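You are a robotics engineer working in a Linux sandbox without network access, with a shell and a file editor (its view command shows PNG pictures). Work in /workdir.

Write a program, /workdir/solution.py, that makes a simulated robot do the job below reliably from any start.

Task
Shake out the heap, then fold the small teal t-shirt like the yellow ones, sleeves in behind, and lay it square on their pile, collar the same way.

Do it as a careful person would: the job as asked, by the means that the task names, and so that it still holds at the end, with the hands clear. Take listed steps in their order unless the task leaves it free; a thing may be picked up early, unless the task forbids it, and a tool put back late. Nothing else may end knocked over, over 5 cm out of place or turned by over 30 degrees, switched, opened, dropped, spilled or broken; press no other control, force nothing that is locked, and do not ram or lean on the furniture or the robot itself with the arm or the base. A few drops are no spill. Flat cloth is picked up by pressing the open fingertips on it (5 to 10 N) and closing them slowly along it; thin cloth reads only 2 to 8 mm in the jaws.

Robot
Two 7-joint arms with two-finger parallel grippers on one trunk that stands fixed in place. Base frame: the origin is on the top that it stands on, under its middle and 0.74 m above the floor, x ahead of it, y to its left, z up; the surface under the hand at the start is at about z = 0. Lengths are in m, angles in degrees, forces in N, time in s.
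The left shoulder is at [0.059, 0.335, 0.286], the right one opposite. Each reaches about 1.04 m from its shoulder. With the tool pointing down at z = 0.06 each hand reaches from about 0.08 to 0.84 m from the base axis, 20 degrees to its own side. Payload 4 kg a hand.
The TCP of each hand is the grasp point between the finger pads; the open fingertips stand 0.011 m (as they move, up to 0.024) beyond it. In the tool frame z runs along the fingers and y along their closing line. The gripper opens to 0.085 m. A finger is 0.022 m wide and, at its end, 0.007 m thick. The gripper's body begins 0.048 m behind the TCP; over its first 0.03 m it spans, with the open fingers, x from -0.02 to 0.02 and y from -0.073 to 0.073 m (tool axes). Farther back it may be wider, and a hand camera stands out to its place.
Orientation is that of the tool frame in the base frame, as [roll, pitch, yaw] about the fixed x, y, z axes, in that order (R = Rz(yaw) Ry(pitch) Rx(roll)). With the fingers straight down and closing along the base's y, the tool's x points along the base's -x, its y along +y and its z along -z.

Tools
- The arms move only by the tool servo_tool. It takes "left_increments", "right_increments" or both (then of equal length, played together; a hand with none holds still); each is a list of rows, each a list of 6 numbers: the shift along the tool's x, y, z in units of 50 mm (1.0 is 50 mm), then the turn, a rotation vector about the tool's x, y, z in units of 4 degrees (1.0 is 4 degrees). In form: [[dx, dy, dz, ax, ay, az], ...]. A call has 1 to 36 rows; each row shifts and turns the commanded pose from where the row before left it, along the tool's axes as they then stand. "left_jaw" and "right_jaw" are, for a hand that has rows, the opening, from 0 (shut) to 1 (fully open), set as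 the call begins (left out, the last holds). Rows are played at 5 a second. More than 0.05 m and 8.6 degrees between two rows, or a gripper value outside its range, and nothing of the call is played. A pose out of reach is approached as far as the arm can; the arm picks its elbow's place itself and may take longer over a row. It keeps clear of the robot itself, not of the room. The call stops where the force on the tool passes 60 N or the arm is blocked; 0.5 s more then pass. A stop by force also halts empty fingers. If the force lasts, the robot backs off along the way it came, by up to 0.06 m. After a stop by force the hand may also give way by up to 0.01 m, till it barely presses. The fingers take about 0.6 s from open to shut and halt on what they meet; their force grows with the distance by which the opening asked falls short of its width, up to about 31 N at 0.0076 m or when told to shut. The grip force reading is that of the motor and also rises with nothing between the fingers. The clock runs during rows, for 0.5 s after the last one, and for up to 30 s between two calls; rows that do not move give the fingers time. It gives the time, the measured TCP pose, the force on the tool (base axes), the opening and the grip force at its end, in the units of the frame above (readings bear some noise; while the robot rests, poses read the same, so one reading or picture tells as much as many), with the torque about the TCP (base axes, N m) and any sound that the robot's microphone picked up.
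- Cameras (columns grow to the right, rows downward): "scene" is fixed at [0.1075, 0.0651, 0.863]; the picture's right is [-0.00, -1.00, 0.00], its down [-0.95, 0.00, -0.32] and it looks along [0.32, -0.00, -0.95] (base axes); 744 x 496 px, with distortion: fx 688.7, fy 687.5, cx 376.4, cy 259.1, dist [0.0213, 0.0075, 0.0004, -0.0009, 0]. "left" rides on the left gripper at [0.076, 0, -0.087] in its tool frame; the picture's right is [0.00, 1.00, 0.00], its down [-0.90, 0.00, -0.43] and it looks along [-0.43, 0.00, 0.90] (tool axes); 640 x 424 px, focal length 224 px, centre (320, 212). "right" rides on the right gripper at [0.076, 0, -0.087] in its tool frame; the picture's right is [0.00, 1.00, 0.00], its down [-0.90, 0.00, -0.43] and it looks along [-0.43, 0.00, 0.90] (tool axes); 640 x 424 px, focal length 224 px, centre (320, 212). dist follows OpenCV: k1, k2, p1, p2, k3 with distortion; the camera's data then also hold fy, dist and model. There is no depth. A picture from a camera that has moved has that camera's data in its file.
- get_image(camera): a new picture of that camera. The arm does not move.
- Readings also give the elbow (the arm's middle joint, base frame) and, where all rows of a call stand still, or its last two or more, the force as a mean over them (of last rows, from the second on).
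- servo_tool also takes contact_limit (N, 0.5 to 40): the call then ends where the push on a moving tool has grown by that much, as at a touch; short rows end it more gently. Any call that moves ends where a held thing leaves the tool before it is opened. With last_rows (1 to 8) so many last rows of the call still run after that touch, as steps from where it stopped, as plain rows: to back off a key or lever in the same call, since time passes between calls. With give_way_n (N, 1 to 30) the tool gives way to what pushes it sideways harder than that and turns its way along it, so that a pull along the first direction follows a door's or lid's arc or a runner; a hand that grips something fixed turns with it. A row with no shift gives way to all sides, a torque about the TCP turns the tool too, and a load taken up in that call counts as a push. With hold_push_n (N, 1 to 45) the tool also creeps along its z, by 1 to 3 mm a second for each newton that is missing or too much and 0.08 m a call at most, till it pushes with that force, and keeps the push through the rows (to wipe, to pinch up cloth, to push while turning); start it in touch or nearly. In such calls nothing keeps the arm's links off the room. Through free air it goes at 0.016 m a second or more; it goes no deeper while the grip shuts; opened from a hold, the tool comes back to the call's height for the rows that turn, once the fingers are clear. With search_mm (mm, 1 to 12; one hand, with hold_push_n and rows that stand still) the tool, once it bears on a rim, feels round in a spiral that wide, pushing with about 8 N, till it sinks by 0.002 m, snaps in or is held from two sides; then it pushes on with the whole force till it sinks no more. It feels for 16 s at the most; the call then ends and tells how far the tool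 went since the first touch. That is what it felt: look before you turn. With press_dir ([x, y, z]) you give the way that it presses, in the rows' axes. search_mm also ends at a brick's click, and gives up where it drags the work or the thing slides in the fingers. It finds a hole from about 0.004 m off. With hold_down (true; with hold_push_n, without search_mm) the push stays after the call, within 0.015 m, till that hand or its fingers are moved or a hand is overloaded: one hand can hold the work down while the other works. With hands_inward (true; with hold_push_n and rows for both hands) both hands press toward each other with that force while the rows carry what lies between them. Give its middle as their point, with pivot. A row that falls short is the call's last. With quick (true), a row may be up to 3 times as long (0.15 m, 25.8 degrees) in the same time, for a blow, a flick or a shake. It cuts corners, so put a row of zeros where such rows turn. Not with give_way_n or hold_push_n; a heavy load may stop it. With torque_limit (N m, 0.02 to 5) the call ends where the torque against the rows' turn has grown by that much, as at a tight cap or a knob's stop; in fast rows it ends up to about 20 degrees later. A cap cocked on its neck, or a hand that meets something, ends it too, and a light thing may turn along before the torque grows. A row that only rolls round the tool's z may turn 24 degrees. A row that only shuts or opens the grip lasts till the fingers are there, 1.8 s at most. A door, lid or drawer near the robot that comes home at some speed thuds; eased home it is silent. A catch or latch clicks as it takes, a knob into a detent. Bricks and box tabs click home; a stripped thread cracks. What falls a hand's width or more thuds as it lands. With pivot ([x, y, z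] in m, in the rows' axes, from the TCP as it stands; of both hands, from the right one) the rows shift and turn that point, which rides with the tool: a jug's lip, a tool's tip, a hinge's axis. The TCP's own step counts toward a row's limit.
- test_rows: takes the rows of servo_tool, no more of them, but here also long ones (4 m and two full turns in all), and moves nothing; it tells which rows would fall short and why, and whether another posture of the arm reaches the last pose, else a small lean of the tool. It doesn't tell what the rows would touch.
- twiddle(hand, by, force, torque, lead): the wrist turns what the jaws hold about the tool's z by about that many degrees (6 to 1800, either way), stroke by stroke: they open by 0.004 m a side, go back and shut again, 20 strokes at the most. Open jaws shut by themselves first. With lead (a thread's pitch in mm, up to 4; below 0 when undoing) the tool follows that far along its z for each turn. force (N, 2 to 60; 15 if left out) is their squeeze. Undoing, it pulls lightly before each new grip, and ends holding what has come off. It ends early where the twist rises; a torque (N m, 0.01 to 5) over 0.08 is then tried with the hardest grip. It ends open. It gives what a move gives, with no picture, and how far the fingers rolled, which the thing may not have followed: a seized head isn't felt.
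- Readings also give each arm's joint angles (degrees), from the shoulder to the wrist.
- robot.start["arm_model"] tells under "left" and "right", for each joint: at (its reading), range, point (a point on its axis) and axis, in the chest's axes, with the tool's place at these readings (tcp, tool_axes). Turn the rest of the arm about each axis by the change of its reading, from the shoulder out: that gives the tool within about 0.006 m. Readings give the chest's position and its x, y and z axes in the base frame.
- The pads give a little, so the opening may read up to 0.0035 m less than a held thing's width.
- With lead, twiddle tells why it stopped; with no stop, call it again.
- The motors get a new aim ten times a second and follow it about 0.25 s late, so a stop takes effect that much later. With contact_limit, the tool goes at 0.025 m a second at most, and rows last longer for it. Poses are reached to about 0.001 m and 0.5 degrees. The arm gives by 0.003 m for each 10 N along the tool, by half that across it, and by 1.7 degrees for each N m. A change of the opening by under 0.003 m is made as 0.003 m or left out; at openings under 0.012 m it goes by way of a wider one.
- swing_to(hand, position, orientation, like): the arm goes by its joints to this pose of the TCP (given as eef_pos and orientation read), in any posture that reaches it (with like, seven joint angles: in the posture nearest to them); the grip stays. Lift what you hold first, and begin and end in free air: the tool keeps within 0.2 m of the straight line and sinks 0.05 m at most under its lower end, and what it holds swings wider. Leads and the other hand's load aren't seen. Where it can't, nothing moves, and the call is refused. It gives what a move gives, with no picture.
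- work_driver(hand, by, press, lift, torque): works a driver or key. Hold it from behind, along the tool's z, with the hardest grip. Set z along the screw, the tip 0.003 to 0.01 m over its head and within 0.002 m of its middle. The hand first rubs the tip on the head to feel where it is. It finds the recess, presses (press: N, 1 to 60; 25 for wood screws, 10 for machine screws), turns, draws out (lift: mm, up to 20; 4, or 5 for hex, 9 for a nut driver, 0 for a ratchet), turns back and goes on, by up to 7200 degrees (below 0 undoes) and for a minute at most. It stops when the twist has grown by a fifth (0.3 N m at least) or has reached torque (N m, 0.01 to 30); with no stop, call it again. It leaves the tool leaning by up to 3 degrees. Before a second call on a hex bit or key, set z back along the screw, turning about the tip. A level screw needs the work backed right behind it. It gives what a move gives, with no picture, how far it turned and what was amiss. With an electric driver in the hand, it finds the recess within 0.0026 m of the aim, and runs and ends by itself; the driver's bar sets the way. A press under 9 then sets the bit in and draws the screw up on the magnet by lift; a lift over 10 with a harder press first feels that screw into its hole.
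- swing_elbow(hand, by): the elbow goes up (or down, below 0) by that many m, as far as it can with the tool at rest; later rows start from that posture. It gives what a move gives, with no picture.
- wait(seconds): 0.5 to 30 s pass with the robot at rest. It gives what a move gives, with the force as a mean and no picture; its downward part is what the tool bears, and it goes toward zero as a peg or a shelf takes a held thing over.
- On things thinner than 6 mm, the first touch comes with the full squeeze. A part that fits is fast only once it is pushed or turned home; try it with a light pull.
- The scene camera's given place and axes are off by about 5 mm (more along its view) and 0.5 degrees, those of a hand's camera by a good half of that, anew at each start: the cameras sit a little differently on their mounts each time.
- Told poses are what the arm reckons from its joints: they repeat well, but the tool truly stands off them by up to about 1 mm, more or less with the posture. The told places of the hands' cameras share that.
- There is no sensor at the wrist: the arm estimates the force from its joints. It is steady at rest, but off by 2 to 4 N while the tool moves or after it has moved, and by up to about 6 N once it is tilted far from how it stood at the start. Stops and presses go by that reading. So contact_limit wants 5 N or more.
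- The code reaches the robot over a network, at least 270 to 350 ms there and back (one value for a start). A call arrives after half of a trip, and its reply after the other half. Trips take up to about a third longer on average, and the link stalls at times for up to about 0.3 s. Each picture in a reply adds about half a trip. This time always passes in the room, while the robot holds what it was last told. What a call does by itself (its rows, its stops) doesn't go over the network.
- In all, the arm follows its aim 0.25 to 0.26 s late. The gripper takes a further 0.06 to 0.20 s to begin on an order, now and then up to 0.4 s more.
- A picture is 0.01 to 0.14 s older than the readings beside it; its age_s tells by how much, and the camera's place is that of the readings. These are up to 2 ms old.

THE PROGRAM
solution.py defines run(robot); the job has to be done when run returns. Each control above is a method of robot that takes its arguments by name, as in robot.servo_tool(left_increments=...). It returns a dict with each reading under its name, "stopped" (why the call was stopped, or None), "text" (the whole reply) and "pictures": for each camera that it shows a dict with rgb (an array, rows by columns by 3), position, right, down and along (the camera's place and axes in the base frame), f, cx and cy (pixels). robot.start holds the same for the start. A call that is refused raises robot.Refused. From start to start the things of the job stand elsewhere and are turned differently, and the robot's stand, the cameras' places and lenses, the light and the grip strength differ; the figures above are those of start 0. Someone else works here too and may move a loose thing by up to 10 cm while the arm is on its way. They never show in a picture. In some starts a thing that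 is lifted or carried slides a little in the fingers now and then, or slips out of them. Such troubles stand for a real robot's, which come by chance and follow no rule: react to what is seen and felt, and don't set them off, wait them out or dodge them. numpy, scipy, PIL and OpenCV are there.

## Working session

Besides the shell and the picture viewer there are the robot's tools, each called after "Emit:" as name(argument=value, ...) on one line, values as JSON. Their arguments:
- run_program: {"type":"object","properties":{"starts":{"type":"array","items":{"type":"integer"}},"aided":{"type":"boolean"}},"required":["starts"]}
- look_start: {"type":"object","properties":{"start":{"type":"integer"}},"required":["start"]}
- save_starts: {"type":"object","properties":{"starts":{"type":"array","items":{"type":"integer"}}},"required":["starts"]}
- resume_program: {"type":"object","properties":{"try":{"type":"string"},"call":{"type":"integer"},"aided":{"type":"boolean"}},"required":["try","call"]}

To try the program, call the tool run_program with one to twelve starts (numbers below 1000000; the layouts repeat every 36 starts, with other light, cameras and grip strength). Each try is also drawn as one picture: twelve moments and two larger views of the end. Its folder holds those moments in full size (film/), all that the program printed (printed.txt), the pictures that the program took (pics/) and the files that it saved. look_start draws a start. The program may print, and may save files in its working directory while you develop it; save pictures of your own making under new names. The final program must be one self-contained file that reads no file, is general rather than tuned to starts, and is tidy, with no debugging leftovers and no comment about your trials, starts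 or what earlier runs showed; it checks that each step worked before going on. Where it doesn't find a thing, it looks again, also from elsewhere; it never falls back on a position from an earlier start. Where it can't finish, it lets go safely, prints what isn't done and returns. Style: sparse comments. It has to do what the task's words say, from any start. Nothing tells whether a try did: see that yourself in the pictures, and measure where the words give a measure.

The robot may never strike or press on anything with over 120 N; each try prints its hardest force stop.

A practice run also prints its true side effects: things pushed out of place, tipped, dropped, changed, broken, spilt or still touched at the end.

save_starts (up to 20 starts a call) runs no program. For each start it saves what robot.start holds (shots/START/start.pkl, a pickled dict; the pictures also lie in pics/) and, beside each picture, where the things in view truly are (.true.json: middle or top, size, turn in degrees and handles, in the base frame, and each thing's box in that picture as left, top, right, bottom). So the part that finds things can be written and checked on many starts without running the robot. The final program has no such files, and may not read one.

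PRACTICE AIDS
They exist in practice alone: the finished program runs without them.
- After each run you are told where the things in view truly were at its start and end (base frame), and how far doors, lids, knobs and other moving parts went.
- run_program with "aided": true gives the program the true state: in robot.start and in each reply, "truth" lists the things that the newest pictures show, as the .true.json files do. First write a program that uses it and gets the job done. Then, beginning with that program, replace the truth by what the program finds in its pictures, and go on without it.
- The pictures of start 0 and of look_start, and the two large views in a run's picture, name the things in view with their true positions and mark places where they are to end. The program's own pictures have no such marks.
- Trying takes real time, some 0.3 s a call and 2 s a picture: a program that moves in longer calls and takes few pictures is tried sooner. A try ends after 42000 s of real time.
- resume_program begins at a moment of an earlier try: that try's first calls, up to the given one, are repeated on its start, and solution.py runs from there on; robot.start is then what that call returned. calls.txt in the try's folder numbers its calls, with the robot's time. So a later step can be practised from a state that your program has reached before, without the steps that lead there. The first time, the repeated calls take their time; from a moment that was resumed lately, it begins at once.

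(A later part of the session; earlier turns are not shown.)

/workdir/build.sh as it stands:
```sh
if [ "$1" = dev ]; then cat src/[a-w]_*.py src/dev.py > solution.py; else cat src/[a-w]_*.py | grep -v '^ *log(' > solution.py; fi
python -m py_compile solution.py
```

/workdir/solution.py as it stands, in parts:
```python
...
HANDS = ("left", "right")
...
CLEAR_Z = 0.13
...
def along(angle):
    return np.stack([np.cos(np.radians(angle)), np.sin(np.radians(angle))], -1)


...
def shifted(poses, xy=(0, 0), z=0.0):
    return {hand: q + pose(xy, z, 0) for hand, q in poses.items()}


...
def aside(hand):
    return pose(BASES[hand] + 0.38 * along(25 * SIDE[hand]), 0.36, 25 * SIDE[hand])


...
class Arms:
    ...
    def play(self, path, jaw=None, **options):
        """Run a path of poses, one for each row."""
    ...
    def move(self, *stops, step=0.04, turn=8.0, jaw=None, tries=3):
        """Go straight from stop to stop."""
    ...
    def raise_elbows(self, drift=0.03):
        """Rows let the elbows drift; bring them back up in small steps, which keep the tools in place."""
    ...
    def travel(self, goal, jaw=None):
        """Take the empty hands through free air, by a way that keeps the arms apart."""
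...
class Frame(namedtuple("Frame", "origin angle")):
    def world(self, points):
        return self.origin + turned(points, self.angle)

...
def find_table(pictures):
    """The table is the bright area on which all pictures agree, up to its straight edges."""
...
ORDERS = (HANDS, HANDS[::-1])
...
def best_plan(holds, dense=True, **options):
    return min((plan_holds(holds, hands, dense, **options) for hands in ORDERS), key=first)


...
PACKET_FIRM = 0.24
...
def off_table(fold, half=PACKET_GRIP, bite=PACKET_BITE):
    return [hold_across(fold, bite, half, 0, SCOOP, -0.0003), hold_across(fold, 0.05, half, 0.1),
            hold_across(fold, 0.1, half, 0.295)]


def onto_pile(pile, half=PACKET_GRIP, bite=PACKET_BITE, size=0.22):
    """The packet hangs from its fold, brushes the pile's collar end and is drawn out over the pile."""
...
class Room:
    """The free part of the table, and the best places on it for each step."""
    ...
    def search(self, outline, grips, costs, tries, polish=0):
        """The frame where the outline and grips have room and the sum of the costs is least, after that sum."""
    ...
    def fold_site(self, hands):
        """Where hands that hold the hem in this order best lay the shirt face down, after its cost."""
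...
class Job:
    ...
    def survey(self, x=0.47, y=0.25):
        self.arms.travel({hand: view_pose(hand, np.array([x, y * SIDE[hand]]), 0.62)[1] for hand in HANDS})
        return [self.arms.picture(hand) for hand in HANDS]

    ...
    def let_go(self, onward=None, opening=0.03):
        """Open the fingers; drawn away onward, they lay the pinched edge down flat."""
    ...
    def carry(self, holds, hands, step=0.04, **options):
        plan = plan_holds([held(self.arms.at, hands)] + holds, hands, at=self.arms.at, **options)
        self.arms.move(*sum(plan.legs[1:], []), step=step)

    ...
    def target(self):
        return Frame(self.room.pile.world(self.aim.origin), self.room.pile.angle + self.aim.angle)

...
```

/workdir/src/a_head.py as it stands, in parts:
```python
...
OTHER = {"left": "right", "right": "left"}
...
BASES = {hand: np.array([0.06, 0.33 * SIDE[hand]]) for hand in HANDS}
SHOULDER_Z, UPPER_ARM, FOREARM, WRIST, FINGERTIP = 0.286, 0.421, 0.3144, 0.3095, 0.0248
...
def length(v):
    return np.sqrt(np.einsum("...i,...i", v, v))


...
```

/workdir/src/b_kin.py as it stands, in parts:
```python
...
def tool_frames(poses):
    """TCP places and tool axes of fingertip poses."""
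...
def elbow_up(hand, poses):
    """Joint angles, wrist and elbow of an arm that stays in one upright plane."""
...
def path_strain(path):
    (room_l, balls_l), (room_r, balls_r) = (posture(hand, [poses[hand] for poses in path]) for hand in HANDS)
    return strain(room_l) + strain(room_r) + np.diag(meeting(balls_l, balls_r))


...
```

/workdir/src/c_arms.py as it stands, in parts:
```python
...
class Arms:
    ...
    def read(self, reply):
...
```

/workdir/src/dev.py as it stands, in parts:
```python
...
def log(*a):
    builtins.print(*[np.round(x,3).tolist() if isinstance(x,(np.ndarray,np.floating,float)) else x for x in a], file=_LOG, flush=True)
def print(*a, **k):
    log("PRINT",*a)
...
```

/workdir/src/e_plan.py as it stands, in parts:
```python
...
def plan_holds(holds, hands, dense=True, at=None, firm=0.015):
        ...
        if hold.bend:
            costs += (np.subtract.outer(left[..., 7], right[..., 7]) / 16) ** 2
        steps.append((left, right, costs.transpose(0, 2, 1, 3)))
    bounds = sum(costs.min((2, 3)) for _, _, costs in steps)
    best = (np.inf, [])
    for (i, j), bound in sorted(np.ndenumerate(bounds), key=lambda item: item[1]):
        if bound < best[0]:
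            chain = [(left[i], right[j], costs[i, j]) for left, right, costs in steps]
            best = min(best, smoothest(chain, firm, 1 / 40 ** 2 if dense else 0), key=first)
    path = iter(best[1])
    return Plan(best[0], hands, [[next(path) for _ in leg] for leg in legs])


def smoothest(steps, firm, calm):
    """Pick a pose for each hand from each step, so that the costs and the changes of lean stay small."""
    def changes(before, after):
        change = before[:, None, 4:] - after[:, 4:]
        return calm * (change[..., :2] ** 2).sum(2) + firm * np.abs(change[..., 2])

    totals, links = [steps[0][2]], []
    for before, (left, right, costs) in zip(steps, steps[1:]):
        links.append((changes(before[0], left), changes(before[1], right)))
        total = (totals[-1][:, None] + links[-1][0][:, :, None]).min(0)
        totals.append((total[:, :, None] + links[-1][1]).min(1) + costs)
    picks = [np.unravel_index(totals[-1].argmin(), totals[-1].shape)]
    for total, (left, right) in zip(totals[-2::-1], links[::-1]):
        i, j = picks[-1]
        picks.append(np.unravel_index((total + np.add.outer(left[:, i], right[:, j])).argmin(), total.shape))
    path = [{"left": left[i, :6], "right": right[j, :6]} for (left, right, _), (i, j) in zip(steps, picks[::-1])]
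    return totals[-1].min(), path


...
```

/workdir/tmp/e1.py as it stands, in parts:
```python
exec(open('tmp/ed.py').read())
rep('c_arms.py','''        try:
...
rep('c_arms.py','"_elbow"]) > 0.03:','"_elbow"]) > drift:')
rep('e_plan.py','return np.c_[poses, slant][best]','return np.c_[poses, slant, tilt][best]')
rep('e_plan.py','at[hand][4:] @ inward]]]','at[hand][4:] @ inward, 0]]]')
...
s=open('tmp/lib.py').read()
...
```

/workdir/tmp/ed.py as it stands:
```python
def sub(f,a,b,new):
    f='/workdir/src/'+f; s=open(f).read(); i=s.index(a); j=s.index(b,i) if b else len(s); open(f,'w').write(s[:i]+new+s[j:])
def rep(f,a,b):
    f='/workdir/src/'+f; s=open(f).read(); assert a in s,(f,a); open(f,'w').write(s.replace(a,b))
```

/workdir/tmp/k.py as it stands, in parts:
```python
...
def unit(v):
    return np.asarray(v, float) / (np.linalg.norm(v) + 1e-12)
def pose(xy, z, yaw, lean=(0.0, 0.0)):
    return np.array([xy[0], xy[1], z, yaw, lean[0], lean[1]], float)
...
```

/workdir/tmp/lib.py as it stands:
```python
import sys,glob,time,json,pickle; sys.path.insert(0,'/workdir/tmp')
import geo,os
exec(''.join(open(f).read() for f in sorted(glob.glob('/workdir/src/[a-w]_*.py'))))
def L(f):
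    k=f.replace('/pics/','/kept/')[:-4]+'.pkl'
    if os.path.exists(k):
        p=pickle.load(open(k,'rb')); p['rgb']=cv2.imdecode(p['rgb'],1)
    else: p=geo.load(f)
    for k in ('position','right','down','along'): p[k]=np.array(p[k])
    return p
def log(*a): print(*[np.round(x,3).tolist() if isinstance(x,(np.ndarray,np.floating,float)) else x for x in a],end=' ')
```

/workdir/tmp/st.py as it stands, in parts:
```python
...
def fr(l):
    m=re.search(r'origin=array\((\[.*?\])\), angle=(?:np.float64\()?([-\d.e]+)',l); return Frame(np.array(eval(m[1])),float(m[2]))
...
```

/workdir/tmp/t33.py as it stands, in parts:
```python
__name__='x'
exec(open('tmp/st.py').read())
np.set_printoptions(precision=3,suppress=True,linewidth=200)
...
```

```bash
cd /workdir && cat > src/x_dry.py <<'E'

def run(robot):
    start=int(re.search(r"start(\d+)", os.getcwd()).group(1)); rng=np.random.default_rng(start)
    j=Job(robot); a=j.arms
    t=[t for t in robot.start["truth"] if "yellow" in t["name"]][0]; true=Frame(np.array(t["centre"][:2]),t["yaw"]+90)
    j.table=find_table(j.survey()); room=Room(j.table,true)
    sites=sorted((room.fold_site(h) for h in ORDERS),key=first)
    if sites[1][0]>sites[0][0]+25: sites=sites[:1]
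    blocks=[]; play=Arms.play
    def counted(s,*x,**k):
        try: play(s,*x,**k)
        except Trouble:
            blocks.append(s.reply["stopped"] or [l for l in s.reply["text"].split("\n") if "out of reach" in l][0]); raise
        m=re.findall(r"short by ([\d.]+) m",s.reply["text"])
        if m: blocks.append("short "+max(m))
    Arms.play=counted; out=[]
    for trial in range(TRIALS):
        site=sites[trial%len(sites)][1]
        pile=Frame(true.world(rng.normal((.003,0),.004)),true.angle+rng.normal(0,1)); j.room=Room(j.table,pile)
        fold=Frame(site.world(rng.normal((.215,0),.008)),site.angle+rng.normal(0,2)); grip=(rng.uniform(.058,.077),rng.uniform(.01,.02),rng.uniform(.21,.227))
        log("TRIAL",trial,pile,fold,grip)
        plan=best_plan(off_table(fold,*grip[:2])+onto_pile(j.target(),*grip),firm=PACKET_FIRM); r="ok"
        try:
            a.travel(shifted(plan.legs[0][0],z=CLEAR_Z),0.0); a.raise_elbows(); blocks.clear()
            a.move(*sum(plan.legs[1:4],[])); a.raise_elbows()
            j.carry(onto_pile(j.target(),*grip),plan.hands,0.02,firm=PACKET_FIRM)
        except Trouble as e: r="FAIL"
        b=list(blocks); blocks.clear()
        with suppress(Trouble): j.let_go(-along(pile.angle),0.04)
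        log("END",r,plan.cost,b,blocks)
        out.append(f"{r}/{plan.cost:.0f}"+("/b%d"%sum(not x.startswith("short") for x in b) if b else "")+"".join("/"+x[6:] for x in b if x.startswith("short"))+("/L%d"%len(blocks) if blocks else ""))
        with suppress(Trouble): a.travel({h:aside(h) for h in HANDS}); a.raise_elbows()
    open("res.txt","w").write(f"{start} {start%36} "+" ".join(out)+"\n")
E
cat > tmp/dry.sh <<'E'
sh build.sh dev && echo "TRIALS=$1" >> solution.py && cat src/x_dry.py >> solution.py && python -m py_compile solution.py
E
sh tmp/dry.sh 4; nproc
```

```text
2
```

Emit:
run_program(starts=[15,51,87], aided=true)

```text
start 15: the program ran to its end; ended at 238 s after 88 calls; force stops 0; side effects: none; picture: runs/034_start15/film.png
truly, at the start (base frame, m): small teal t-shirt middle [0.373, -0.054, 0.031], its own corners (two of the hem, then the upper outer ends) [[0.381, -0.021, 0.008], [0.361, -0.038, 0.001], [0.269, -0.054, 0.001], [0.471, -0.087, 0.002]], the middle of its top edge [0.363, -0.099, 0.002], 21% lying open; folded yellow t-shirt middle [0.183, 0.158, 0.031], turned 150.0 degrees; folded yellow t-shirt middle [0.179, 0.159, 0.01], turned 148.0 degrees
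truly, at the end (base frame, m): small teal t-shirt middle [0.373, -0.054, 0.031], its own corners (two of the hem, then the upper outer ends) [[0.381, -0.021, 0.008], [0.361, -0.038, 0.001], [0.269, -0.054, 0.001], [0.471, -0.087, 0.002]], the middle of its top edge [0.363, -0.099, 0.002], 21% lying open

start 51: the program ran to its end; ended at 244 s after 90 calls; force stops 0; side effects: none; picture: runs/034_start51/film.png
truly, at the start (base frame, m): small teal t-shirt middle [0.373, -0.054, 0.031], its own corners (two of the hem, then the upper outer ends) [[0.381, -0.021, 0.008], [0.361, -0.038, 0.001], [0.269, -0.054, 0.001], [0.471, -0.087, 0.002]], the middle of its top edge [0.363, -0.099, 0.002], 21% lying open; folded yellow t-shirt middle [0.183, 0.158, 0.031], turned 150.0 degrees; folded yellow t-shirt middle [0.179, 0.159, 0.01], turned 148.0 degrees
truly, at the end (base frame, m): small teal t-shirt middle [0.373, -0.054, 0.031], its own corners (two of the hem, then the upper outer ends) [[0.381, -0.021, 0.008], [0.361, -0.038, 0.001], [0.269, -0.054, 0.001], [0.471, -0.087, 0.002]], the middle of its top edge [0.363, -0.099, 0.002], 21% lying open

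start 87: the program ran to its end; ended at 264 s after 105 calls; force stops 0; side effects: none; picture: runs/034_start87/film.png
truly, at the start (base frame, m): small teal t-shirt middle [0.373, -0.054, 0.031], its own corners (two of the hem, then the upper outer ends) [[0.381, -0.021, 0.008], [0.361, -0.038, 0.001], [0.269, -0.054, 0.001], [0.471, -0.087, 0.002]], the middle of its top edge [0.363, -0.099, 0.002], 21% lying open; folded yellow t-shirt middle [0.183, 0.158, 0.031], turned 150.0 degrees; folded yellow t-shirt middle [0.179, 0.159, 0.01], turned 148.0 degrees
truly, at the end (base frame, m): small teal t-shirt middle [0.373, -0.054, 0.031], its own corners (two of the hem, then the upper outer ends) [[0.381, -0.021, 0.008], [0.361, -0.038, 0.001], [0.269, -0.054, 0.001], [0.471, -0.087, 0.002]], the middle of its top edge [0.363, -0.099, 0.002], 21% lying open
```

```bash
cd /workdir && cp old/solution_033.py solution.py; cat runs/034_*/res.txt; grep -h "^END" runs/034_*/log.txt | cut -c1-520
```

```text
15 15 FAIL/19/b4 ok/37 ok/19 ok/37
51 15 FAIL/17/b4 ok/36 ok/22 ok/35
87 15 FAIL/18/b4 ok/36 FAIL/18/b4 ok/37
END FAIL 18.798 ['left hand out of reach, approached as far as the arm can: row 20 (row 20: joint 4 at its end (1 is at the shoulder); short by 0.005 m and 3.0 degrees)', 'left hand out of reach, approached as far as the arm can: row 1 (row 1: joint 4 at its end (1 is at the shoulder); short by 0.004 m and 2.0 degrees)', 'left hand out of reach, approached as far as the arm can: row 2 (row 2: joint 4 at its end (1 is at the shoulder); short by 0.01 m and 6.0 degrees)', 'left hand out of reach, approached as far as 
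END ok 36.742 [] []
END ok 18.801 [] []
END ok 36.866 [] []
END FAIL 16.661 ['left hand out of reach, approached as far as the arm can: row 20 (row 20: joint 4 at its end (1 is at the shoulder); short by 0.005 m and 3.0 degrees)', 'left hand out of reach, approached as far as the arm can: row 1 (row 1: joint 4 at its end (1 is at the shoulder); short by 0.004 m and 2.0 degrees)', 'left hand out of reach, approached as far as the arm can: row 1 (row 1: joint 4 at its end (1 is at the shoulder); short by 0.003 m and 2.0 degrees)', 'left hand out of reach, approached as far as
END ok 36.204 [] []
END ok 21.758 [] []
END ok 34.589 [] []
END FAIL 18.386 ['left hand out of reach, approached as far as the arm can: row 21 (row 21: joint 4 at its end (1 is at the shoulder); short by 0.007 m and 4.0 degrees)', 'left hand out of reach, approached as far as the arm can: row 1 (row 1: joint 4 at its end (1 is at the shoulder); short by 0.006 m and 3.0 degrees)', 'left hand out of reach, approached as far as the arm can: row 1 (row 1: joint 4 at its end (1 is at the shoulder); short by 0.005 m and 2.0 degrees)', 'left hand out of reach, approached as far as
END ok 36.085 [] []
END FAIL 18.145 ['left hand out of reach, approached as far as the arm can: row 20 (row 20: joint 4 at its end (1 is at the shoulder); short by 0.004 m and 2.0 degrees)', 'left hand out of reach, approached as far as the arm can: row 2 (row 2: joint 4 at its end (1 is at the shoulder); short by 0.011 m and 6.0 degrees)', 'left hand out of reach, approached as far as the arm can: row 2 (row 2: joint 4 at its end (1 is at the shoulder); short by 0.007 m and 3.0 degrees)', 'left hand out of reach, approached as far as
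END ok 36.525 [] []
```

```bash
cd /workdir && cat > tmp/t34.py <<'E'
__name__='x'
exec(open('tmp/st.py').read())
np.set_printoptions(precision=3,suppress=True,linewidth=200)
def log(*a): pass
def eased(hand, q):
    inward = unit(BASES[hand] - elbow_up(hand, q)[1][0, :2])
    options = q + np.outer(np.arange(0, 16, 0.5), pose((0, 0), 0, 0, inward))
    reach = length(elbow_up(hand, options)[1] - np.append(BASES[hand], SHOULDER_Z))
    return options[(reach > 0.256).argmax()]
cases=[]
for d in sorted(glob.glob('runs/034_*')):
    for l in open(d+'/log.txt'):
        if l.startswith('TRIAL'):
            p=l.split('Frame'); cases.append((fr(p[1]),fr(p[2]),eval(l[l.rindex(') (')+2:])))
for S in ([-30,-15,0,10,20,30,40],[-30,-22,-15,0,10,20,30,40],[-30,-22,-15,0,10,20,30,40,48]):
  SLANTS=np.array(S); print(S)
  for pile,fold,grip in cases[:6]:
    plan=best_plan(off_table(fold,*grip[:2])+onto_pile(pile,*grip),firm=PACKET_FIRM); P=sum(plan.legs,[])
    D=[{h:a[h]*(1-t)+b[h]*t for h in HANDS} for a,b in zip(P,P[1:]) for t in np.linspace(0,1,7)[1:]]
    E=[{h:eased(h,p[h]) for h in HANDS} for p in D]
    print('%.1f'%plan.cost,'max strain key %.1f dense %.1f eased %.1f'%(path_strain(P).max(),path_strain(D).max(),path_strain(E).max()),[np.round(p['left'][4:]).tolist() for p in P[-3:]],[np.round(p['right'][4:]).tolist() for p in P[-3:]])
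E
python tmp/t34.py
```

```text
[-30, -15, 0, 10, 20, 30, 40]
18.7 max strain key 1.8 dense 61.2 eased 40.3 [[9.0, 16.0], [-5.0, 21.0], [-29.0, -20.0]] [[-26.0, 15.0], [-30.0, 8.0], [-36.0, -3.0]]
37.2 max strain key 0.9 dense 70.6 eased 70.6 [[-44.0, -16.0], [-42.0, -12.0], [-42.0, -12.0]] [[-34.0, 20.0], [-39.0, 13.0], [-39.0, 13.0]]
18.7 max strain key 1.8 dense 49.9 eased 36.9 [[9.0, 15.0], [-4.0, 21.0], [-30.0, -19.0]] [[-26.0, 16.0], [-30.0, 9.0], [-36.0, -1.0]]
36.7 max strain key 0.8 dense 119.0 eased 119.0 [[-44.0, -16.0], [-42.0, -12.0], [-42.0, -12.0]] [[-34.0, 20.0], [-38.0, 14.0], [-38.0, 14.0]]
16.7 max strain key 1.5 dense 68.3 eased 25.6 [[-13.0, 7.0], [-5.0, 21.0], [-29.0, -20.0]] [[-26.0, 15.0], [-30.0, 8.0], [-36.0, -2.0]]
36.0 max strain key 1.5 dense 82.8 eased 82.8 [[-44.0, -16.0], [-42.0, -13.0], [-42.0, -13.0]] [[-26.0, 15.0], [-30.0, 8.0], [-30.0, 8.0]]
[-30, -22, -15, 0, 10, 20, 30, 40]
18.7 max strain key 1.8 dense 61.2 eased 40.3 [[9.0, 16.0], [-5.0, 21.0], [-29.0, -20.0]] [[-26.0, 15.0], [-30.0, 8.0], [-36.0, -3.0]]
34.7 max strain key 2.3 dense 70.6 eased 70.6 [[-37.0, -20.0], [-35.0, -16.0], [-35.0, -16.0]] [[-26.0, 15.0], [-30.0, 8.0], [-30.0, 8.0]]
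18.6 max strain key 1.5 dense 2.1 eased 2.1 [[-13.0, 8.0], [-17.0, 15.0], [-29.0, -6.0]] [[-34.0, 21.0], [-38.0, 14.0], [-45.0, 4.0]]
34.9 max strain key 2.3 dense 57.3 eased 57.3 [[-37.0, -20.0], [-35.0, -16.0], [-35.0, -16.0]] [[-26.0, 15.0], [-30.0, 8.0], [-30.0, 8.0]]
16.1 max strain key 2.0 dense 24.4 eased 12.4 [[-13.0, 7.0], [-35.0, -17.0], [-35.0, -17.0]] [[-26.0, 15.0], [-36.0, -2.0], [-36.0, -2.0]]
35.7 max strain key 1.5 dense 82.8 eased 82.8 [[-44.0, -16.0], [-42.0, -13.0], [-42.0, -13.0]] [[-26.0, 15.0], [-30.0, 8.0], [-30.0, 8.0]]
[-30, -22, -15, 0, 10, 20, 30, 40, 48]
18.7 max strain key 1.8 dense 61.2 eased 40.3 [[9.0, 16.0], [-5.0, 21.0], [-29.0, -20.0]] [[-26.0, 15.0], [-30.0, 8.0], [-36.0, -3.0]]
34.7 max strain key 2.3 dense 70.6 eased 70.6 [[-37.0, -20.0], [-35.0, -16.0], [-35.0, -16.0]] [[-26.0, 15.0], [-30.0, 8.0], [-30.0, 8.0]]
18.6 max strain key 1.5 dense 2.1 eased 2.1 [[-13.0, 8.0], [-17.0, 15.0], [-29.0, -6.0]] [[-34.0, 21.0], [-38.0, 14.0], [-45.0, 4.0]]
34.9 max strain key 2.3 dense 57.3 eased 57.3 [[-37.0, -20.0], [-35.0, -16.0], [-35.0, -16.0]] [[-26.0, 15.0], [-30.0, 8.0], [-30.0, 8.0]]
16.1 max strain key 2.0 dense 24.4 eased 12.4 [[-13.0, 7.0], [-35.0, -17.0], [-35.0, -17.0]] [[-26.0, 15.0], [-36.0, -2.0], [-36.0, -2.0]]
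35.7 max strain key 1.5 dense 82.8 eased 82.8 [[-44.0, -16.0], [-42.0, -13.0], [-42.0, -13.0]] [[-26.0, 15.0], [-30.0, 8.0], [-30.0, 8.0]]
```

```bash
cd /workdir && cat > tmp/e2.py <<'E'
exec(open('tmp/ed.py').read())
rep('e_plan.py','smoothest(chain, firm, 1 / 40 ** 2 if dense else 0)','smoothest(chain, firm, dense)')
sub('e_plan.py','def smoothest','    totals, links','''def cramp(hand, before, after):
    """Cost of bending the elbow too far halfway from each pose before to each pose after."""
    tcp, axes = tool_frames(np.concatenate(before[:, None] + after) / 2)
    reach = length(tcp - axes[:, :, 2] * WRIST - np.append(BASES[hand], SHOULDER_Z))
    return 1500 * np.maximum(0.258 - reach, 0).reshape(len(before), -1)


def smoothest(steps, firm, dense):
    """Pick a pose for each hand from each step, so that the costs and the changes of lean stay small."""
    def changes(hand, before, after):
        change = before[:, None, 4:] - after[:, 4:]
        on_the_way = (length(change[..., :2]) / 40) ** 2 + cramp(hand, before, after) if dense else 0
        return firm * np.abs(change[..., 2]) + on_the_way

''')
rep('e_plan.py','(changes(before[0], left), changes(before[1], right))','(changes("left", before[0], left), changes("right", before[1], right))')
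E
python tmp/e2.py && cat > tmp/t34.py <<'E'
__name__='x'
exec(open('tmp/st.py').read())
np.set_printoptions(precision=3,suppress=True,linewidth=200)
def log(*a): pass
cases=[]
for d in sorted(glob.glob('runs/034_*')):
    for l in open(d+'/log.txt'):
        if l.startswith('TRIAL'):
            p=l.split('Frame'); cases.append((fr(p[1]),fr(p[2]),eval(l[l.rindex(') (')+2:])))
for S in ([-30,-15,0,10,20,30,40],[-30,-22,-15,0,10,20,30,40]):
  SLANTS=np.array(S); print(S)
  for pile,fold,grip in cases[::2]+cases[1:2]:
    t0=time.time(); plan=best_plan(off_table(fold,*grip[:2])+onto_pile(pile,*grip),firm=PACKET_FIRM); t0=time.time()-t0; P=sum(plan.legs,[])
    D=[{h:a[h]*(1-t)+b[h]*t for h in HANDS} for a,b in zip(P,P[1:]) for t in np.linspace(0,1,7)[1:]]
    reach=min(length(elbow_up(h,[p[h] for p in D])[1]-np.append(BASES[h],SHOULDER_Z)).min() for h in HANDS)
    st=lambda h:[(round(p[h][4:]@unit(p[OTHER[h]][:2]-p[h][:2])),round(p[h][4:]@along(pile.angle))) for p in P[:1]+P[-4:]]
    print('%.1f'%plan.cost,'%.2fs key %.1f dense %.1f@%d/%d reach %.3f'%(t0,path_strain(P).max(),path_strain(D).max(),path_strain(D).argmax()//6,len(P),reach),st('left'),st('right'))
E
python tmp/t34.py
```

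```text
[-30, -15, 0, 10, 20, 30, 40]
24.0 0.07s key 1.4 dense 1.4@9/12 reach 0.269 [(0, -10), (0, 0), (0, -18), (-14, -16), (-13, -28)] [(30, -15), (30, 0), (30, 0), (30, 8), (31, 8)]
24.1 0.07s key 1.2 dense 1.2@9/12 reach 0.276 [(0, -10), (0, 0), (0, -18), (-14, -16), (-13, -28)] [(30, -14), (30, 0), (30, 0), (30, 8), (31, 8)]
19.5 0.07s key 1.1 dense 1.1@10/12 reach 0.271 [(-15, -13), (-15, 0), (-15, 0), (-30, 20), (-30, 20)] [(30, -16), (40, 0), (40, 0), (40, 8), (40, 8)]
27.4 0.06s key 0.8 dense 0.8@9/12 reach 0.278 [(0, -10), (0, 0), (-15, 0), (-14, -16), (-13, -28)] [(30, -15), (40, 0), (40, 0), (40, 8), (41, 8)]
23.5 0.07s key 1.1 dense 1.1@9/12 reach 0.272 [(0, -10), (0, 0), (0, -18), (-14, -16), (-13, -28)] [(30, -16), (30, 0), (30, 0), (30, 8), (31, 8)]
23.7 0.07s key 1.1 dense 1.1@9/12 reach 0.271 [(0, -10), (0, 0), (0, -18), (-14, -16), (-13, -28)] [(30, -15), (30, 0), (30, 0), (30, 8), (31, 8)]
37.2 0.09s key 0.9 dense 70.6@6/17 reach 0.289 [(0, 18), (-30, 52), (-30, 36), (-28, 32), (-28, 32)] [(30, 7), (30, 0), (40, 0), (40, 8), (40, 8)]
[-30, -22, -15, 0, 10, 20, 30, 40]
20.3 0.08s key 1.6 dense 2.0@9/12 reach 0.263 [(-15, -12), (-15, 0), (-22, 0), (-21, 32), (-22, 20)] [(30, -15), (40, 0), (40, 0), (39, 20), (40, 20)]
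18.6 0.08s key 1.5 dense 2.1@10/12 reach 0.264 [(0, -10), (0, 0), (-15, 0), (-22, -4), (-22, 20)] [(30, -14), (30, 0), (40, 0), (40, 8), (40, 20)]
17.3 0.08s key 2.0 dense 21.8@9/12 reach 0.250 [(-15, -13), (-15, 0), (-15, -18), (-21, 32), (-21, 32)] [(30, -16), (30, 0), (30, 0), (30, 20), (30, 20)]
27.4 0.08s key 0.8 dense 0.8@9/12 reach 0.278 [(0, -10), (0, 0), (-15, 0), (-14, -16), (-13, -28)] [(30, -15), (40, 0), (40, 0), (40, 8), (41, 8)]
19.3 0.08s key 1.3 dense 1.8@9/12 reach 0.263 [(-15, -13), (-15, 0), (-22, 0), (-21, 32), (-21, 32)] [(30, -16), (40, 0), (40, 0), (39, 20), (39, 20)]
18.6 0.08s key 1.2 dense 1.6@9/12 reach 0.264 [(-15, -13), (-15, 0), (-22, 0), (-21, 32), (-22, 20)] [(30, -15), (40, 0), (40, 0), (39, 20), (40, 20)]
34.7 0.10s key 2.3 dense 70.6@6/17 reach 0.269 [(0, 18), (-22, 36), (-22, 36), (-20, 32), (-20, 32)] [(30, 7), (30, 0), (30, 0), (30, 8), (30, 8)]
```

```bash
cd /workdir && ls && ls src runs | head -80 && cat build.sh && cat tmp/dry.sh && diff -r src old/src_033
```

```text
__pycache__
build.sh
old
pics
runs
shots
solution.py
src
start0
tmp
runs:
004_start0
005_start0
006_start0
007_start0
007_start108
007_start36
007_start72
008_start0
008_start108
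008_start144
008_start180
008_start216
008_start252
008_start36
008_start72
009_start0
010_start0
011_start0
012_start0
013_start0
014_start36
014_start37
014_start38
014_start39
014_start40
014_start41
014_start42
014_start43
014_start44
014_start45
014_start46
014_start47
015_start48
015_start49
015_start50
015_start51
015_start52
015_start53
015_start54
015_start55
015_start56
015_start57
015_start58
015_start59
016_start18
017_start18
018_start60
018_start61
018_start62
018_start63
018_start64
018_start65
018_start66
018_start67
018_start68
018_start69
018_start70
018_start71
019_start73
019_start74
019_start75
019_start76
019_start77
019_start78
019_start79
019_start80
019_start81
019_start82
019_start83
019_start84
020_start85
020_start86
020_start87
020_start88
020_start89
020_start90
020_start91
020_start92
020_start93
if [ "$1" = dev ]; then cat src/[a-w]_*.py src/dev.py > solution.py; else cat src/[a-w]_*.py | grep -v '^ *log(' > solution.py; fi
python -m py_compile solution.py
sh build.sh dev && echo "TRIALS=$1" >> solution.py && cat src/x_dry.py >> solution.py && python -m py_compile solution.py
diff -r src/e_plan.py old/src_033/e_plan.py
81c81
<             best = min(best, smoothest(chain, firm, dense), key=first)
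---
>             best = min(best, smoothest(chain, firm, 1 / 40 ** 2 if dense else 0), key=first)
86,93c86
< def cramp(hand, before, after):
<     """Cost of bending the elbow too far halfway from each pose before to each pose after."""
<     tcp, axes = tool_frames(np.concatenate(before[:, None] + after) / 2)
<     reach = length(tcp - axes[:, :, 2] * WRIST - np.append(BASES[hand], SHOULDER_Z))
<     return 1500 * np.maximum(0.258 - reach, 0).reshape(len(before), -1)
< 
< 
< def smoothest(steps, firm, dense):
---
> def smoothest(steps, firm, calm):
95c88
<     def changes(hand, before, after):
---
>     def changes(before, after):
97,98c90
<         on_the_way = (length(change[..., :2]) / 40) ** 2 + cramp(hand, before, after) if dense else 0
<         return firm * np.abs(change[..., 2]) + on_the_way
---
>         return calm * (change[..., :2] ** 2).sum(2) + firm * np.abs(change[..., 2])
102c94
<         links.append((changes("left", before[0], left), changes("right", before[1], right)))
---
>         links.append((changes(before[0], left), changes(before[1], right)))
Only in src: x_dry.py
```

```bash
cd /workdir && cat src/e_plan.py && cat tmp/t34.py
```

```text
# ---------------------------------------------------------------- planning for two hands

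# Two grips at a height; the fingers may be tilted about the line between them, best by the first of the tilts.
# Thick cloth needs more length to bend out of fingers that trail less: bend is that length for each degree.
Hold = namedtuple("Hold", "a b z tilts bend", defaults=[0.0])
Plan = namedtuple("Plan", "cost hands legs")
UPRIGHT, ANY_TILT = np.array([0]), np.array([0, 18, -18, 36, -36, 52, -52, 68, -68])
SCOOP, TRAILING = np.array([18, 10, 26]), np.array([20, 32, 8, -4, -16, -28])
SLANTS = np.array([-30, -15, 0, 10, 20, 30, 40])
ORDERS = (HANDS, HANDS[::-1])


def hold_across(frame, u, half, z, tilts=ANY_TILT, bend=0.0):
    return Hold(*frame.world([(u, half), (u, -half)]), z, tilts * np.sign(half), bend)


def held(at, hands):
    return Hold(at[hands[0]][:2], at[hands[1]][:2], at[hands[0]][2], ANY_TILT)


def hand_options(hand, place, hold, inward, yaws):
    """For each yaw and each slant towards the other hand, the two best poses, with their costs and balls."""
    yaw, slant, tilt = (x.ravel() for x in np.meshgrid(yaws, SLANTS, hold.tilts, indexing="ij"))
    across = along(heading(hold.a - hold.b) - 90)
    places = place + np.outer(hold.tilts[0] - tilt, across * hold.bend)
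    poses = np.c_[places, np.full(len(yaw), hold.z), yaw, np.outer(slant, inward) + np.outer(tilt, across)]
    room, balls = posture(hand, poses)
    liking = ((slant - 5) / 35) ** 2 + ((tilt - hold.tilts[0]) / 25) ** 2
    if hold.z < 0.06:
        room = np.minimum(room, posture(hand, poses + pose((0, 0), CLEAR_Z, 0))[0] + 0.005)
    else:
        liking *= 0.3
    costs = (strain(room) + liking).reshape(-1, len(hold.tilts))
    best = (costs.argsort(1)[:, :2] + np.arange(len(costs))[:, None] * len(hold.tilts)).reshape(len(yaws), -1)
    return np.c_[poses, slant, tilt][best], costs.ravel()[best], balls[best.ravel()]


def leading_up(before, after, hands):
    """Holds from one to the next that do not cross the arms."""
    def state(hold):
        line = (hold.a - hold.b) * SIDE[hands[0]]
        return np.array([*(hold.a + hold.b) / 2, hold.z, wrap(heading(line) - 90), length(line) / 2])

    start, change = state(before), state(after) - state(before)
    count = int(max(length(change[:3]) / 0.15, abs(change[3]) / 25)) + 1
    states = [start + change * k / count for k in range(1, count)]
    return [hold_across(Frame(s[:2], s[3]), 0, s[4] * SIDE[hands[0]], s[2]) for s in states] + [after]


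def plan_holds(holds, hands, dense=True, at=None, firm=0.015):
    """Poses for holds[i] and the way there are legs[i]; hands[0] has grip a. With at, the grips are taken already.

    A change of slant wrings the cloth; firm is its cost for each degree.
    """
    legs = [holds[:1]] + [leading_up(a, b, hands) if dense else [b] for a, b in zip(holds, holds[1:])]
    offsets, steps = {}, []
    for hold in sum(legs, []):
        places = dict(zip(hands, hold[:2]))
        facing = wrap(heading(places["left"] - places["right"]) - 90)
        options = []
        for hand in HANDS:
            if not steps:
                yaws = [at[hand][3]] if at else [unwound(hand, places[hand], facing + turn) for turn in (90, -90)]
                offsets[hand] = np.array(yaws) - facing
            inward = unit(places[OTHER[hand]] - places[hand])
            if at and not steps:
                taken = np.array([[[*at[hand], at[hand][4:] @ inward, 0]]])
                options.append((taken, np.zeros((1, 1)), posture(hand, at[hand])[1]))
            else:
                options.append(hand_options(hand, places[hand], hold, inward, facing + offsets[hand]))
        (left, cost_l, balls_l), (right, cost_r, balls_r) = options
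        costs = meeting(balls_l, balls_r).reshape(cost_l.shape + cost_r.shape) + np.add.outer(cost_l, cost_r)
        if hold.bend:
            costs += (np.subtract.outer(left[..., 7], right[..., 7]) / 16) ** 2
        steps.append((left, right, costs.transpose(0, 2, 1, 3)))
    bounds = sum(costs.min((2, 3)) for _, _, costs in steps)
    best = (np.inf, [])
    for (i, j), bound in sorted(np.ndenumerate(bounds), key=lambda item: item[1]):
        if bound < best[0]:
            chain = [(left[i], right[j], costs[i, j]) for left, right, costs in steps]
            best = min(best, smoothest(chain, firm, dense), key=first)
    path = iter(best[1])
    return Plan(best[0], hands, [[next(path) for _ in leg] for leg in legs])


def cramp(hand, before, after):
    """Cost of bending the elbow too far halfway from each pose before to each pose after."""
    tcp, axes = tool_frames(np.concatenate(before[:, None] + after) / 2)
    reach = length(tcp - axes[:, :, 2] * WRIST - np.append(BASES[hand], SHOULDER_Z))
    return 1500 * np.maximum(0.258 - reach, 0).reshape(len(before), -1)


def smoothest(steps, firm, dense):
    """Pick a pose for each hand from each step, so that the costs and the changes of lean stay small."""
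    def changes(hand, before, after):
        change = before[:, None, 4:] - after[:, 4:]
        on_the_way = (length(change[..., :2]) / 40) ** 2 + cramp(hand, before, after) if dense else 0
        return firm * np.abs(change[..., 2]) + on_the_way

    totals, links = [steps[0][2]], []
    for before, (left, right, costs) in zip(steps, steps[1:]):
        links.append((changes("left", before[0], left), changes("right", before[1], right)))
        total = (totals[-1][:, None] + links[-1][0][:, :, None]).min(0)
        totals.append((total[:, :, None] + links[-1][1]).min(1) + costs)
    picks = [np.unravel_index(totals[-1].argmin(), totals[-1].shape)]
    for total, (left, right) in zip(totals[-2::-1], links[::-1]):
        i, j = picks[-1]
        picks.append(np.unravel_index((total + np.add.outer(left[:, i], right[:, j])).argmin(), total.shape))
    path = [{"left": left[i, :6], "right": right[j, :6]} for (left, right, _), (i, j) in zip(steps, picks[::-1])]
    return totals[-1].min(), path


def best_plan(holds, dense=True, **options):
    return min((plan_holds(holds, hands, dense, **options) for hands in ORDERS), key=first)


__name__='x'
exec(open('tmp/st.py').read())
np.set_printoptions(precision=3,suppress=True,linewidth=200)
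def log(*a): pass
cases=[]
for d in sorted(glob.glob('runs/034_*')):
    for l in open(d+'/log.txt'):
        if l.startswith('TRIAL'):
            p=l.split('Frame'); cases.append((fr(p[1]),fr(p[2]),eval(l[l.rindex(') (')+2:])))
for S in ([-30,-15,0,10,20,30,40],[-30,-22,-15,0,10,20,30,40]):
  SLANTS=np.array(S); print(S)
  for pile,fold,grip in cases[::2]+cases[1:2]:
    t0=time.time(); plan=best_plan(off_table(fold,*grip[:2])+onto_pile(pile,*grip),firm=PACKET_FIRM); t0=time.time()-t0; P=sum(plan.legs,[])
    D=[{h:a[h]*(1-t)+b[h]*t for h in HANDS} for a,b in zip(P,P[1:]) for t in np.linspace(0,1,7)[1:]]
    reach=min(length(elbow_up(h,[p[h] for p in D])[1]-np.append(BASES[h],SHOULDER_Z)).min() for h in HANDS)
    st=lambda h:[(round(p[h][4:]@unit(p[OTHER[h]][:2]-p[h][:2])),round(p[h][4:]@along(pile.angle))) for p in P[:1]+P[-4:]]
    print('%.1f'%plan.cost,'%.2fs key %.1f dense %.1f@%d/%d reach %.3f'%(t0,path_strain(P).max(),path_strain(D).max(),path_strain(D).argmax()//6,len(P),reach),st('left'),st('right'))
```

```bash
cd /workdir && sed -i 's/^SLANTS = np.array(\[-30, -15, 0, 10, 20, 30, 40\])/SLANTS = np.array([-30, -22, -15, 0, 10, 20, 30, 40])/' src/e_plan.py && grep -n SLANTS src/*.py && sh tmp/dry.sh 4 && cat src/x_dry.py && wc -l src/*.py
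```

```text
src/e_plan.py:9:SLANTS = np.array([-30, -22, -15, 0, 10, 20, 30, 40])
src/e_plan.py:23:    yaw, slant, tilt = (x.ravel() for x in np.meshgrid(yaws, SLANTS, hold.tilts, indexing="ij"))

def run(robot):
    start=int(re.search(r"start(\d+)", os.getcwd()).group(1)); rng=np.random.default_rng(start)
    j=Job(robot); a=j.arms
    t=[t for t in robot.start["truth"] if "yellow" in t["name"]][0]; true=Frame(np.array(t["centre"][:2]),t["yaw"]+90)
    j.table=find_table(j.survey()); room=Room(j.table,true)
    sites=sorted((room.fold_site(h) for h in ORDERS),key=first)
    if sites[1][0]>sites[0][0]+25: sites=sites[:1]
    blocks=[]; play=Arms.play
    def counted(s,*x,**k):
        try: play(s,*x,**k)
        except Trouble:
            blocks.append(s.reply["stopped"] or [l for l in s.reply["text"].split("\n") if "out of reach" in l][0]); raise
        m=re.findall(r"short by ([\d.]+) m",s.reply["text"])
        if m: blocks.append("short "+max(m))
    Arms.play=counted; out=[]
    for trial in range(TRIALS):
        site=sites[trial%len(sites)][1]
        pile=Frame(true.world(rng.normal((.003,0),.004)),true.angle+rng.normal(0,1)); j.room=Room(j.table,pile)
        fold=Frame(site.world(rng.normal((.215,0),.008)),site.angle+rng.normal(0,2)); grip=(rng.uniform(.058,.077),rng.uniform(.01,.02),rng.uniform(.21,.227))
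        log("TRIAL",trial,pile,fold,grip)
        plan=best_plan(off_table(fold,*grip[:2])+onto_pile(j.target(),*grip),firm=PACKET_FIRM); r="ok"
        try:
            a.travel(shifted(plan.legs[0][0],z=CLEAR_Z),0.0); a.raise_elbows(); blocks.clear()
            a.move(*sum(plan.legs[1:4],[])); a.raise_elbows()
            j.carry(onto_pile(j.target(),*grip),plan.hands,0.02,firm=PACKET_FIRM)
        except Trouble as e: r="FAIL"
        b=list(blocks); blocks.clear()
        with suppress(Trouble): j.let_go(-along(pile.angle),0.04)
        log("END",r,plan.cost,b,blocks)
        out.append(f"{r}/{plan.cost:.0f}"+("/b%d"%sum(not x.startswith("short") for x in b) if b else "")+"".join("/"+x[6:] for x in b if x.startswith("short"))+("/L%d"%len(blocks) if blocks else ""))
        with suppress(Trouble): a.travel({h:aside(h) for h in HANDS}); a.raise_elbows()
    open("res.txt","w").write(f"{start} {start%36} "+" ".join(out)+"\n")
   75 src/a_head.py
  135 src/b_kin.py
  134 src/c_arms.py
  329 src/d_see.py
   38 src/dev.py
  116 src/e_plan.py
  128 src/f_site.py
  509 src/g_job.py
   33 src/x_dry.py
   12 src/x_survey.py
   30 src/x_t.py
 1539 total
```

Emit:
run_program(starts=[15,51,87,1,21,22,29,34], aided=true)

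```text
start 15: the program ran to its end; ended at 157 s after 47 calls; force stops 0; side effects: none; picture: runs/035_start15/film.png
truly, at the start (base frame, m): small teal t-shirt middle [0.373, -0.054, 0.031], its own corners (two of the hem, then the upper outer ends) [[0.381, -0.021, 0.008], [0.361, -0.038, 0.001], [0.269, -0.054, 0.001], [0.471, -0.087, 0.002]], the middle of its top edge [0.363, -0.099, 0.002], 21% lying open; folded yellow t-shirt middle [0.183, 0.158, 0.031], turned 150.0 degrees; folded yellow t-shirt middle [0.179, 0.159, 0.01], turned 148.0 degrees
truly, at the end (base frame, m): small teal t-shirt middle [0.373, -0.054, 0.031], its own corners (two of the hem, then the upper outer ends) [[0.381, -0.021, 0.008], [0.361, -0.038, 0.001], [0.269, -0.054, 0.001], [0.471, -0.087, 0.002]], the middle of its top edge [0.363, -0.099, 0.002], 21% lying open

start 51: the program ran to its end; ended at 167 s after 51 calls; force stops 0; side effects: none; picture: runs/035_start51/film.png
truly, at the start (base frame, m): small teal t-shirt middle [0.373, -0.054, 0.031], its own corners (two of the hem, then the upper outer ends) [[0.381, -0.021, 0.008], [0.361, -0.038, 0.001], [0.269, -0.054, 0.001], [0.471, -0.087, 0.002]], the middle of its top edge [0.363, -0.099, 0.002], 21% lying open; folded yellow t-shirt middle [0.183, 0.158, 0.031], turned 150.0 degrees; folded yellow t-shirt middle [0.179, 0.159, 0.01], turned 148.0 degrees
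truly, at the end (base frame, m): small teal t-shirt middle [0.373, -0.054, 0.031], its own corners (two of the hem, then the upper outer ends) [[0.381, -0.021, 0.008], [0.361, -0.038, 0.001], [0.269, -0.054, 0.001], [0.471, -0.087, 0.002]], the middle of its top edge [0.363, -0.099, 0.002], 21% lying open

start 87: the program ran to its end; ended at 149 s after 42 calls; force stops 0; side effects: none; picture: runs/035_start87/film.png
truly, at the start (base frame, m): small teal t-shirt middle [0.373, -0.054, 0.031], its own corners (two of the hem, then the upper outer ends) [[0.381, -0.021, 0.008], [0.361, -0.038, 0.001], [0.269, -0.054, 0.001], [0.471, -0.087, 0.002]], the middle of its top edge [0.363, -0.099, 0.002], 21% lying open; folded yellow t-shirt middle [0.183, 0.158, 0.031], turned 150.0 degrees; folded yellow t-shirt middle [0.179, 0.159, 0.01], turned 148.0 degrees
truly, at the end (base frame, m): small teal t-shirt middle [0.373, -0.054, 0.031], its own corners (two of the hem, then the upper outer ends) [[0.381, -0.021, 0.008], [0.361, -0.038, 0.001], [0.269, -0.054, 0.001], [0.471, -0.087, 0.002]], the middle of its top edge [0.363, -0.099, 0.002], 21% lying open

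start 1: the program ran to its end; ended at 144 s after 40 calls; force stops 0; side effects: none; picture: runs/035_start1/film.png
truly, at the start (base frame, m): small teal t-shirt middle [0.287, 0.146, 0.031], its own corners (two of the hem, then the upper outer ends) [[0.254, 0.139, 0.008], [0.279, 0.129, 0.001], [0.335, 0.054, 0.001], [0.271, 0.249, 0.002]], the middle of its top edge [0.332, 0.159, 0.002], 21% lying open; folded yellow t-shirt middle [0.227, -0.124, 0.031], turned -88.0 degrees; folded yellow t-shirt middle [0.226, -0.132, 0.01], turned -91.0 degrees
truly, at the end (base frame, m): small teal t-shirt middle [0.287, 0.146, 0.031], its own corners (two of the hem, then the upper outer ends) [[0.254, 0.139, 0.008], [0.279, 0.129, 0.001], [0.335, 0.054, 0.001], [0.271, 0.249, 0.002]], the middle of its top edge [0.332, 0.159, 0.002], 21% lying open

start 21: the program ran to its end; ended at 145 s after 42 calls; force stops 0; side effects: none; picture: runs/035_start21/film.png
truly, at the start (base frame, m): small teal t-shirt middle [0.307, 0.149, 0.031], its own corners (two of the hem, then the upper outer ends) [[0.281, 0.127, 0.008], [0.308, 0.13, 0.001], [0.391, 0.087, 0.001], [0.248, 0.234, 0.002]], the middle of its top edge [0.343, 0.18, 0.002], 21% lying open; folded yellow t-shirt middle [0.24, -0.104, 0.031], turned -87.0 degrees; folded yellow t-shirt middle [0.241, -0.111, 0.01], turned -89.0 degrees
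truly, at the end (base frame, m): small teal t-shirt middle [0.307, 0.149, 0.031], its own corners (two of the hem, then the upper outer ends) [[0.281, 0.127, 0.008], [0.308, 0.13, 0.001], [0.391, 0.087, 0.001], [0.248, 0.234, 0.002]], the middle of its top edge [0.343, 0.18, 0.002], 21% lying open

start 22: the program ran to its end; ended at 148 s after 41 calls; force stops 0; side effects: none; picture: runs/035_start22/film.png
truly, at the start (base frame, m): small teal t-shirt middle [0.28, 0.145, 0.031], its own corners (two of the hem, then the upper outer ends) [[0.246, 0.145, 0.008], [0.268, 0.13, 0.001], [0.306, 0.044, 0.001], [0.289, 0.248, 0.002]], the middle of its top edge [0.327, 0.146, 0.002], 21% lying open; folded yellow t-shirt middle [0.237, -0.137, 0.031], turned -60.0 degrees; folded yellow t-shirt middle [0.239, -0.148, 0.01], turned -63.0 degrees
truly, at the end (base frame, m): small teal t-shirt middle [0.28, 0.145, 0.031], its own corners (two of the hem, then the upper outer ends) [[0.246, 0.145, 0.008], [0.268, 0.13, 0.001], [0.306, 0.044, 0.001], [0.289, 0.248, 0.002]], the middle of its top edge [0.327, 0.146, 0.002], 21% lying open

start 29: the program ran to its end; ended at 234 s after 74 calls; force stops 0; side effects: none; picture: runs/035_start29/film.png
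truly, at the start (base frame, m): small teal t-shirt middle [0.306, 0.288, 0.031], its own corners (two of the hem, then the upper outer ends) [[0.336, 0.303, 0.008], [0.31, 0.307, 0.001], [0.238, 0.367, 0.001], [0.344, 0.192, 0.002]], the middle of its top edge [0.264, 0.266, 0.002], 22% lying open; folded yellow t-shirt middle [0.305, 0.579, 0.031], turned 75.0 degrees; folded yellow t-shirt middle [0.309, 0.587, 0.01], turned 72.0 degrees
truly, at the end (base frame, m): small teal t-shirt middle [0.306, 0.288, 0.031], its own corners (two of the hem, then the upper outer ends) [[0.336, 0.303, 0.008], [0.31, 0.307, 0.001], [0.238, 0.367, 0.001], [0.344, 0.192, 0.002]], the middle of its top edge [0.264, 0.266, 0.002], 22% lying open; folded yellow t-shirt middle [0.305, 0.579, 0.031], turned 75.0 degrees; folded yellow t-shirt middle [0.309, 0.587, 0.01], turned 72.0 degrees

start 34: the program ran to its end; ended at 156 s after 45 calls; force stops 0; side effects: none; picture: runs/035_start34/film.png
truly, at the start (base frame, m): small teal t-shirt middle [0.252, -0.145, 0.031], its own corners (two of the hem, then the upper outer ends) [[0.285, -0.143, 0.008], [0.263, -0.13, 0.001], [0.219, -0.046, 0.001], [0.25, -0.249, 0.002]], the middle of its top edge [0.205, -0.15, 0.002], 22% lying open; folded yellow t-shirt middle [0.3, 0.107, 0.031], turned 84.0 degrees; folded yellow t-shirt middle [0.302, 0.121, 0.01], turned 82.0 degrees
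truly, at the end (base frame, m): small teal t-shirt middle [0.252, -0.145, 0.031], its own corners (two of the hem, then the upper outer ends) [[0.285, -0.143, 0.008], [0.263, -0.13, 0.001], [0.219, -0.046, 0.001], [0.25, -0.249, 0.002]], the middle of its top edge [0.205, -0.15, 0.002], 22% lying open
```

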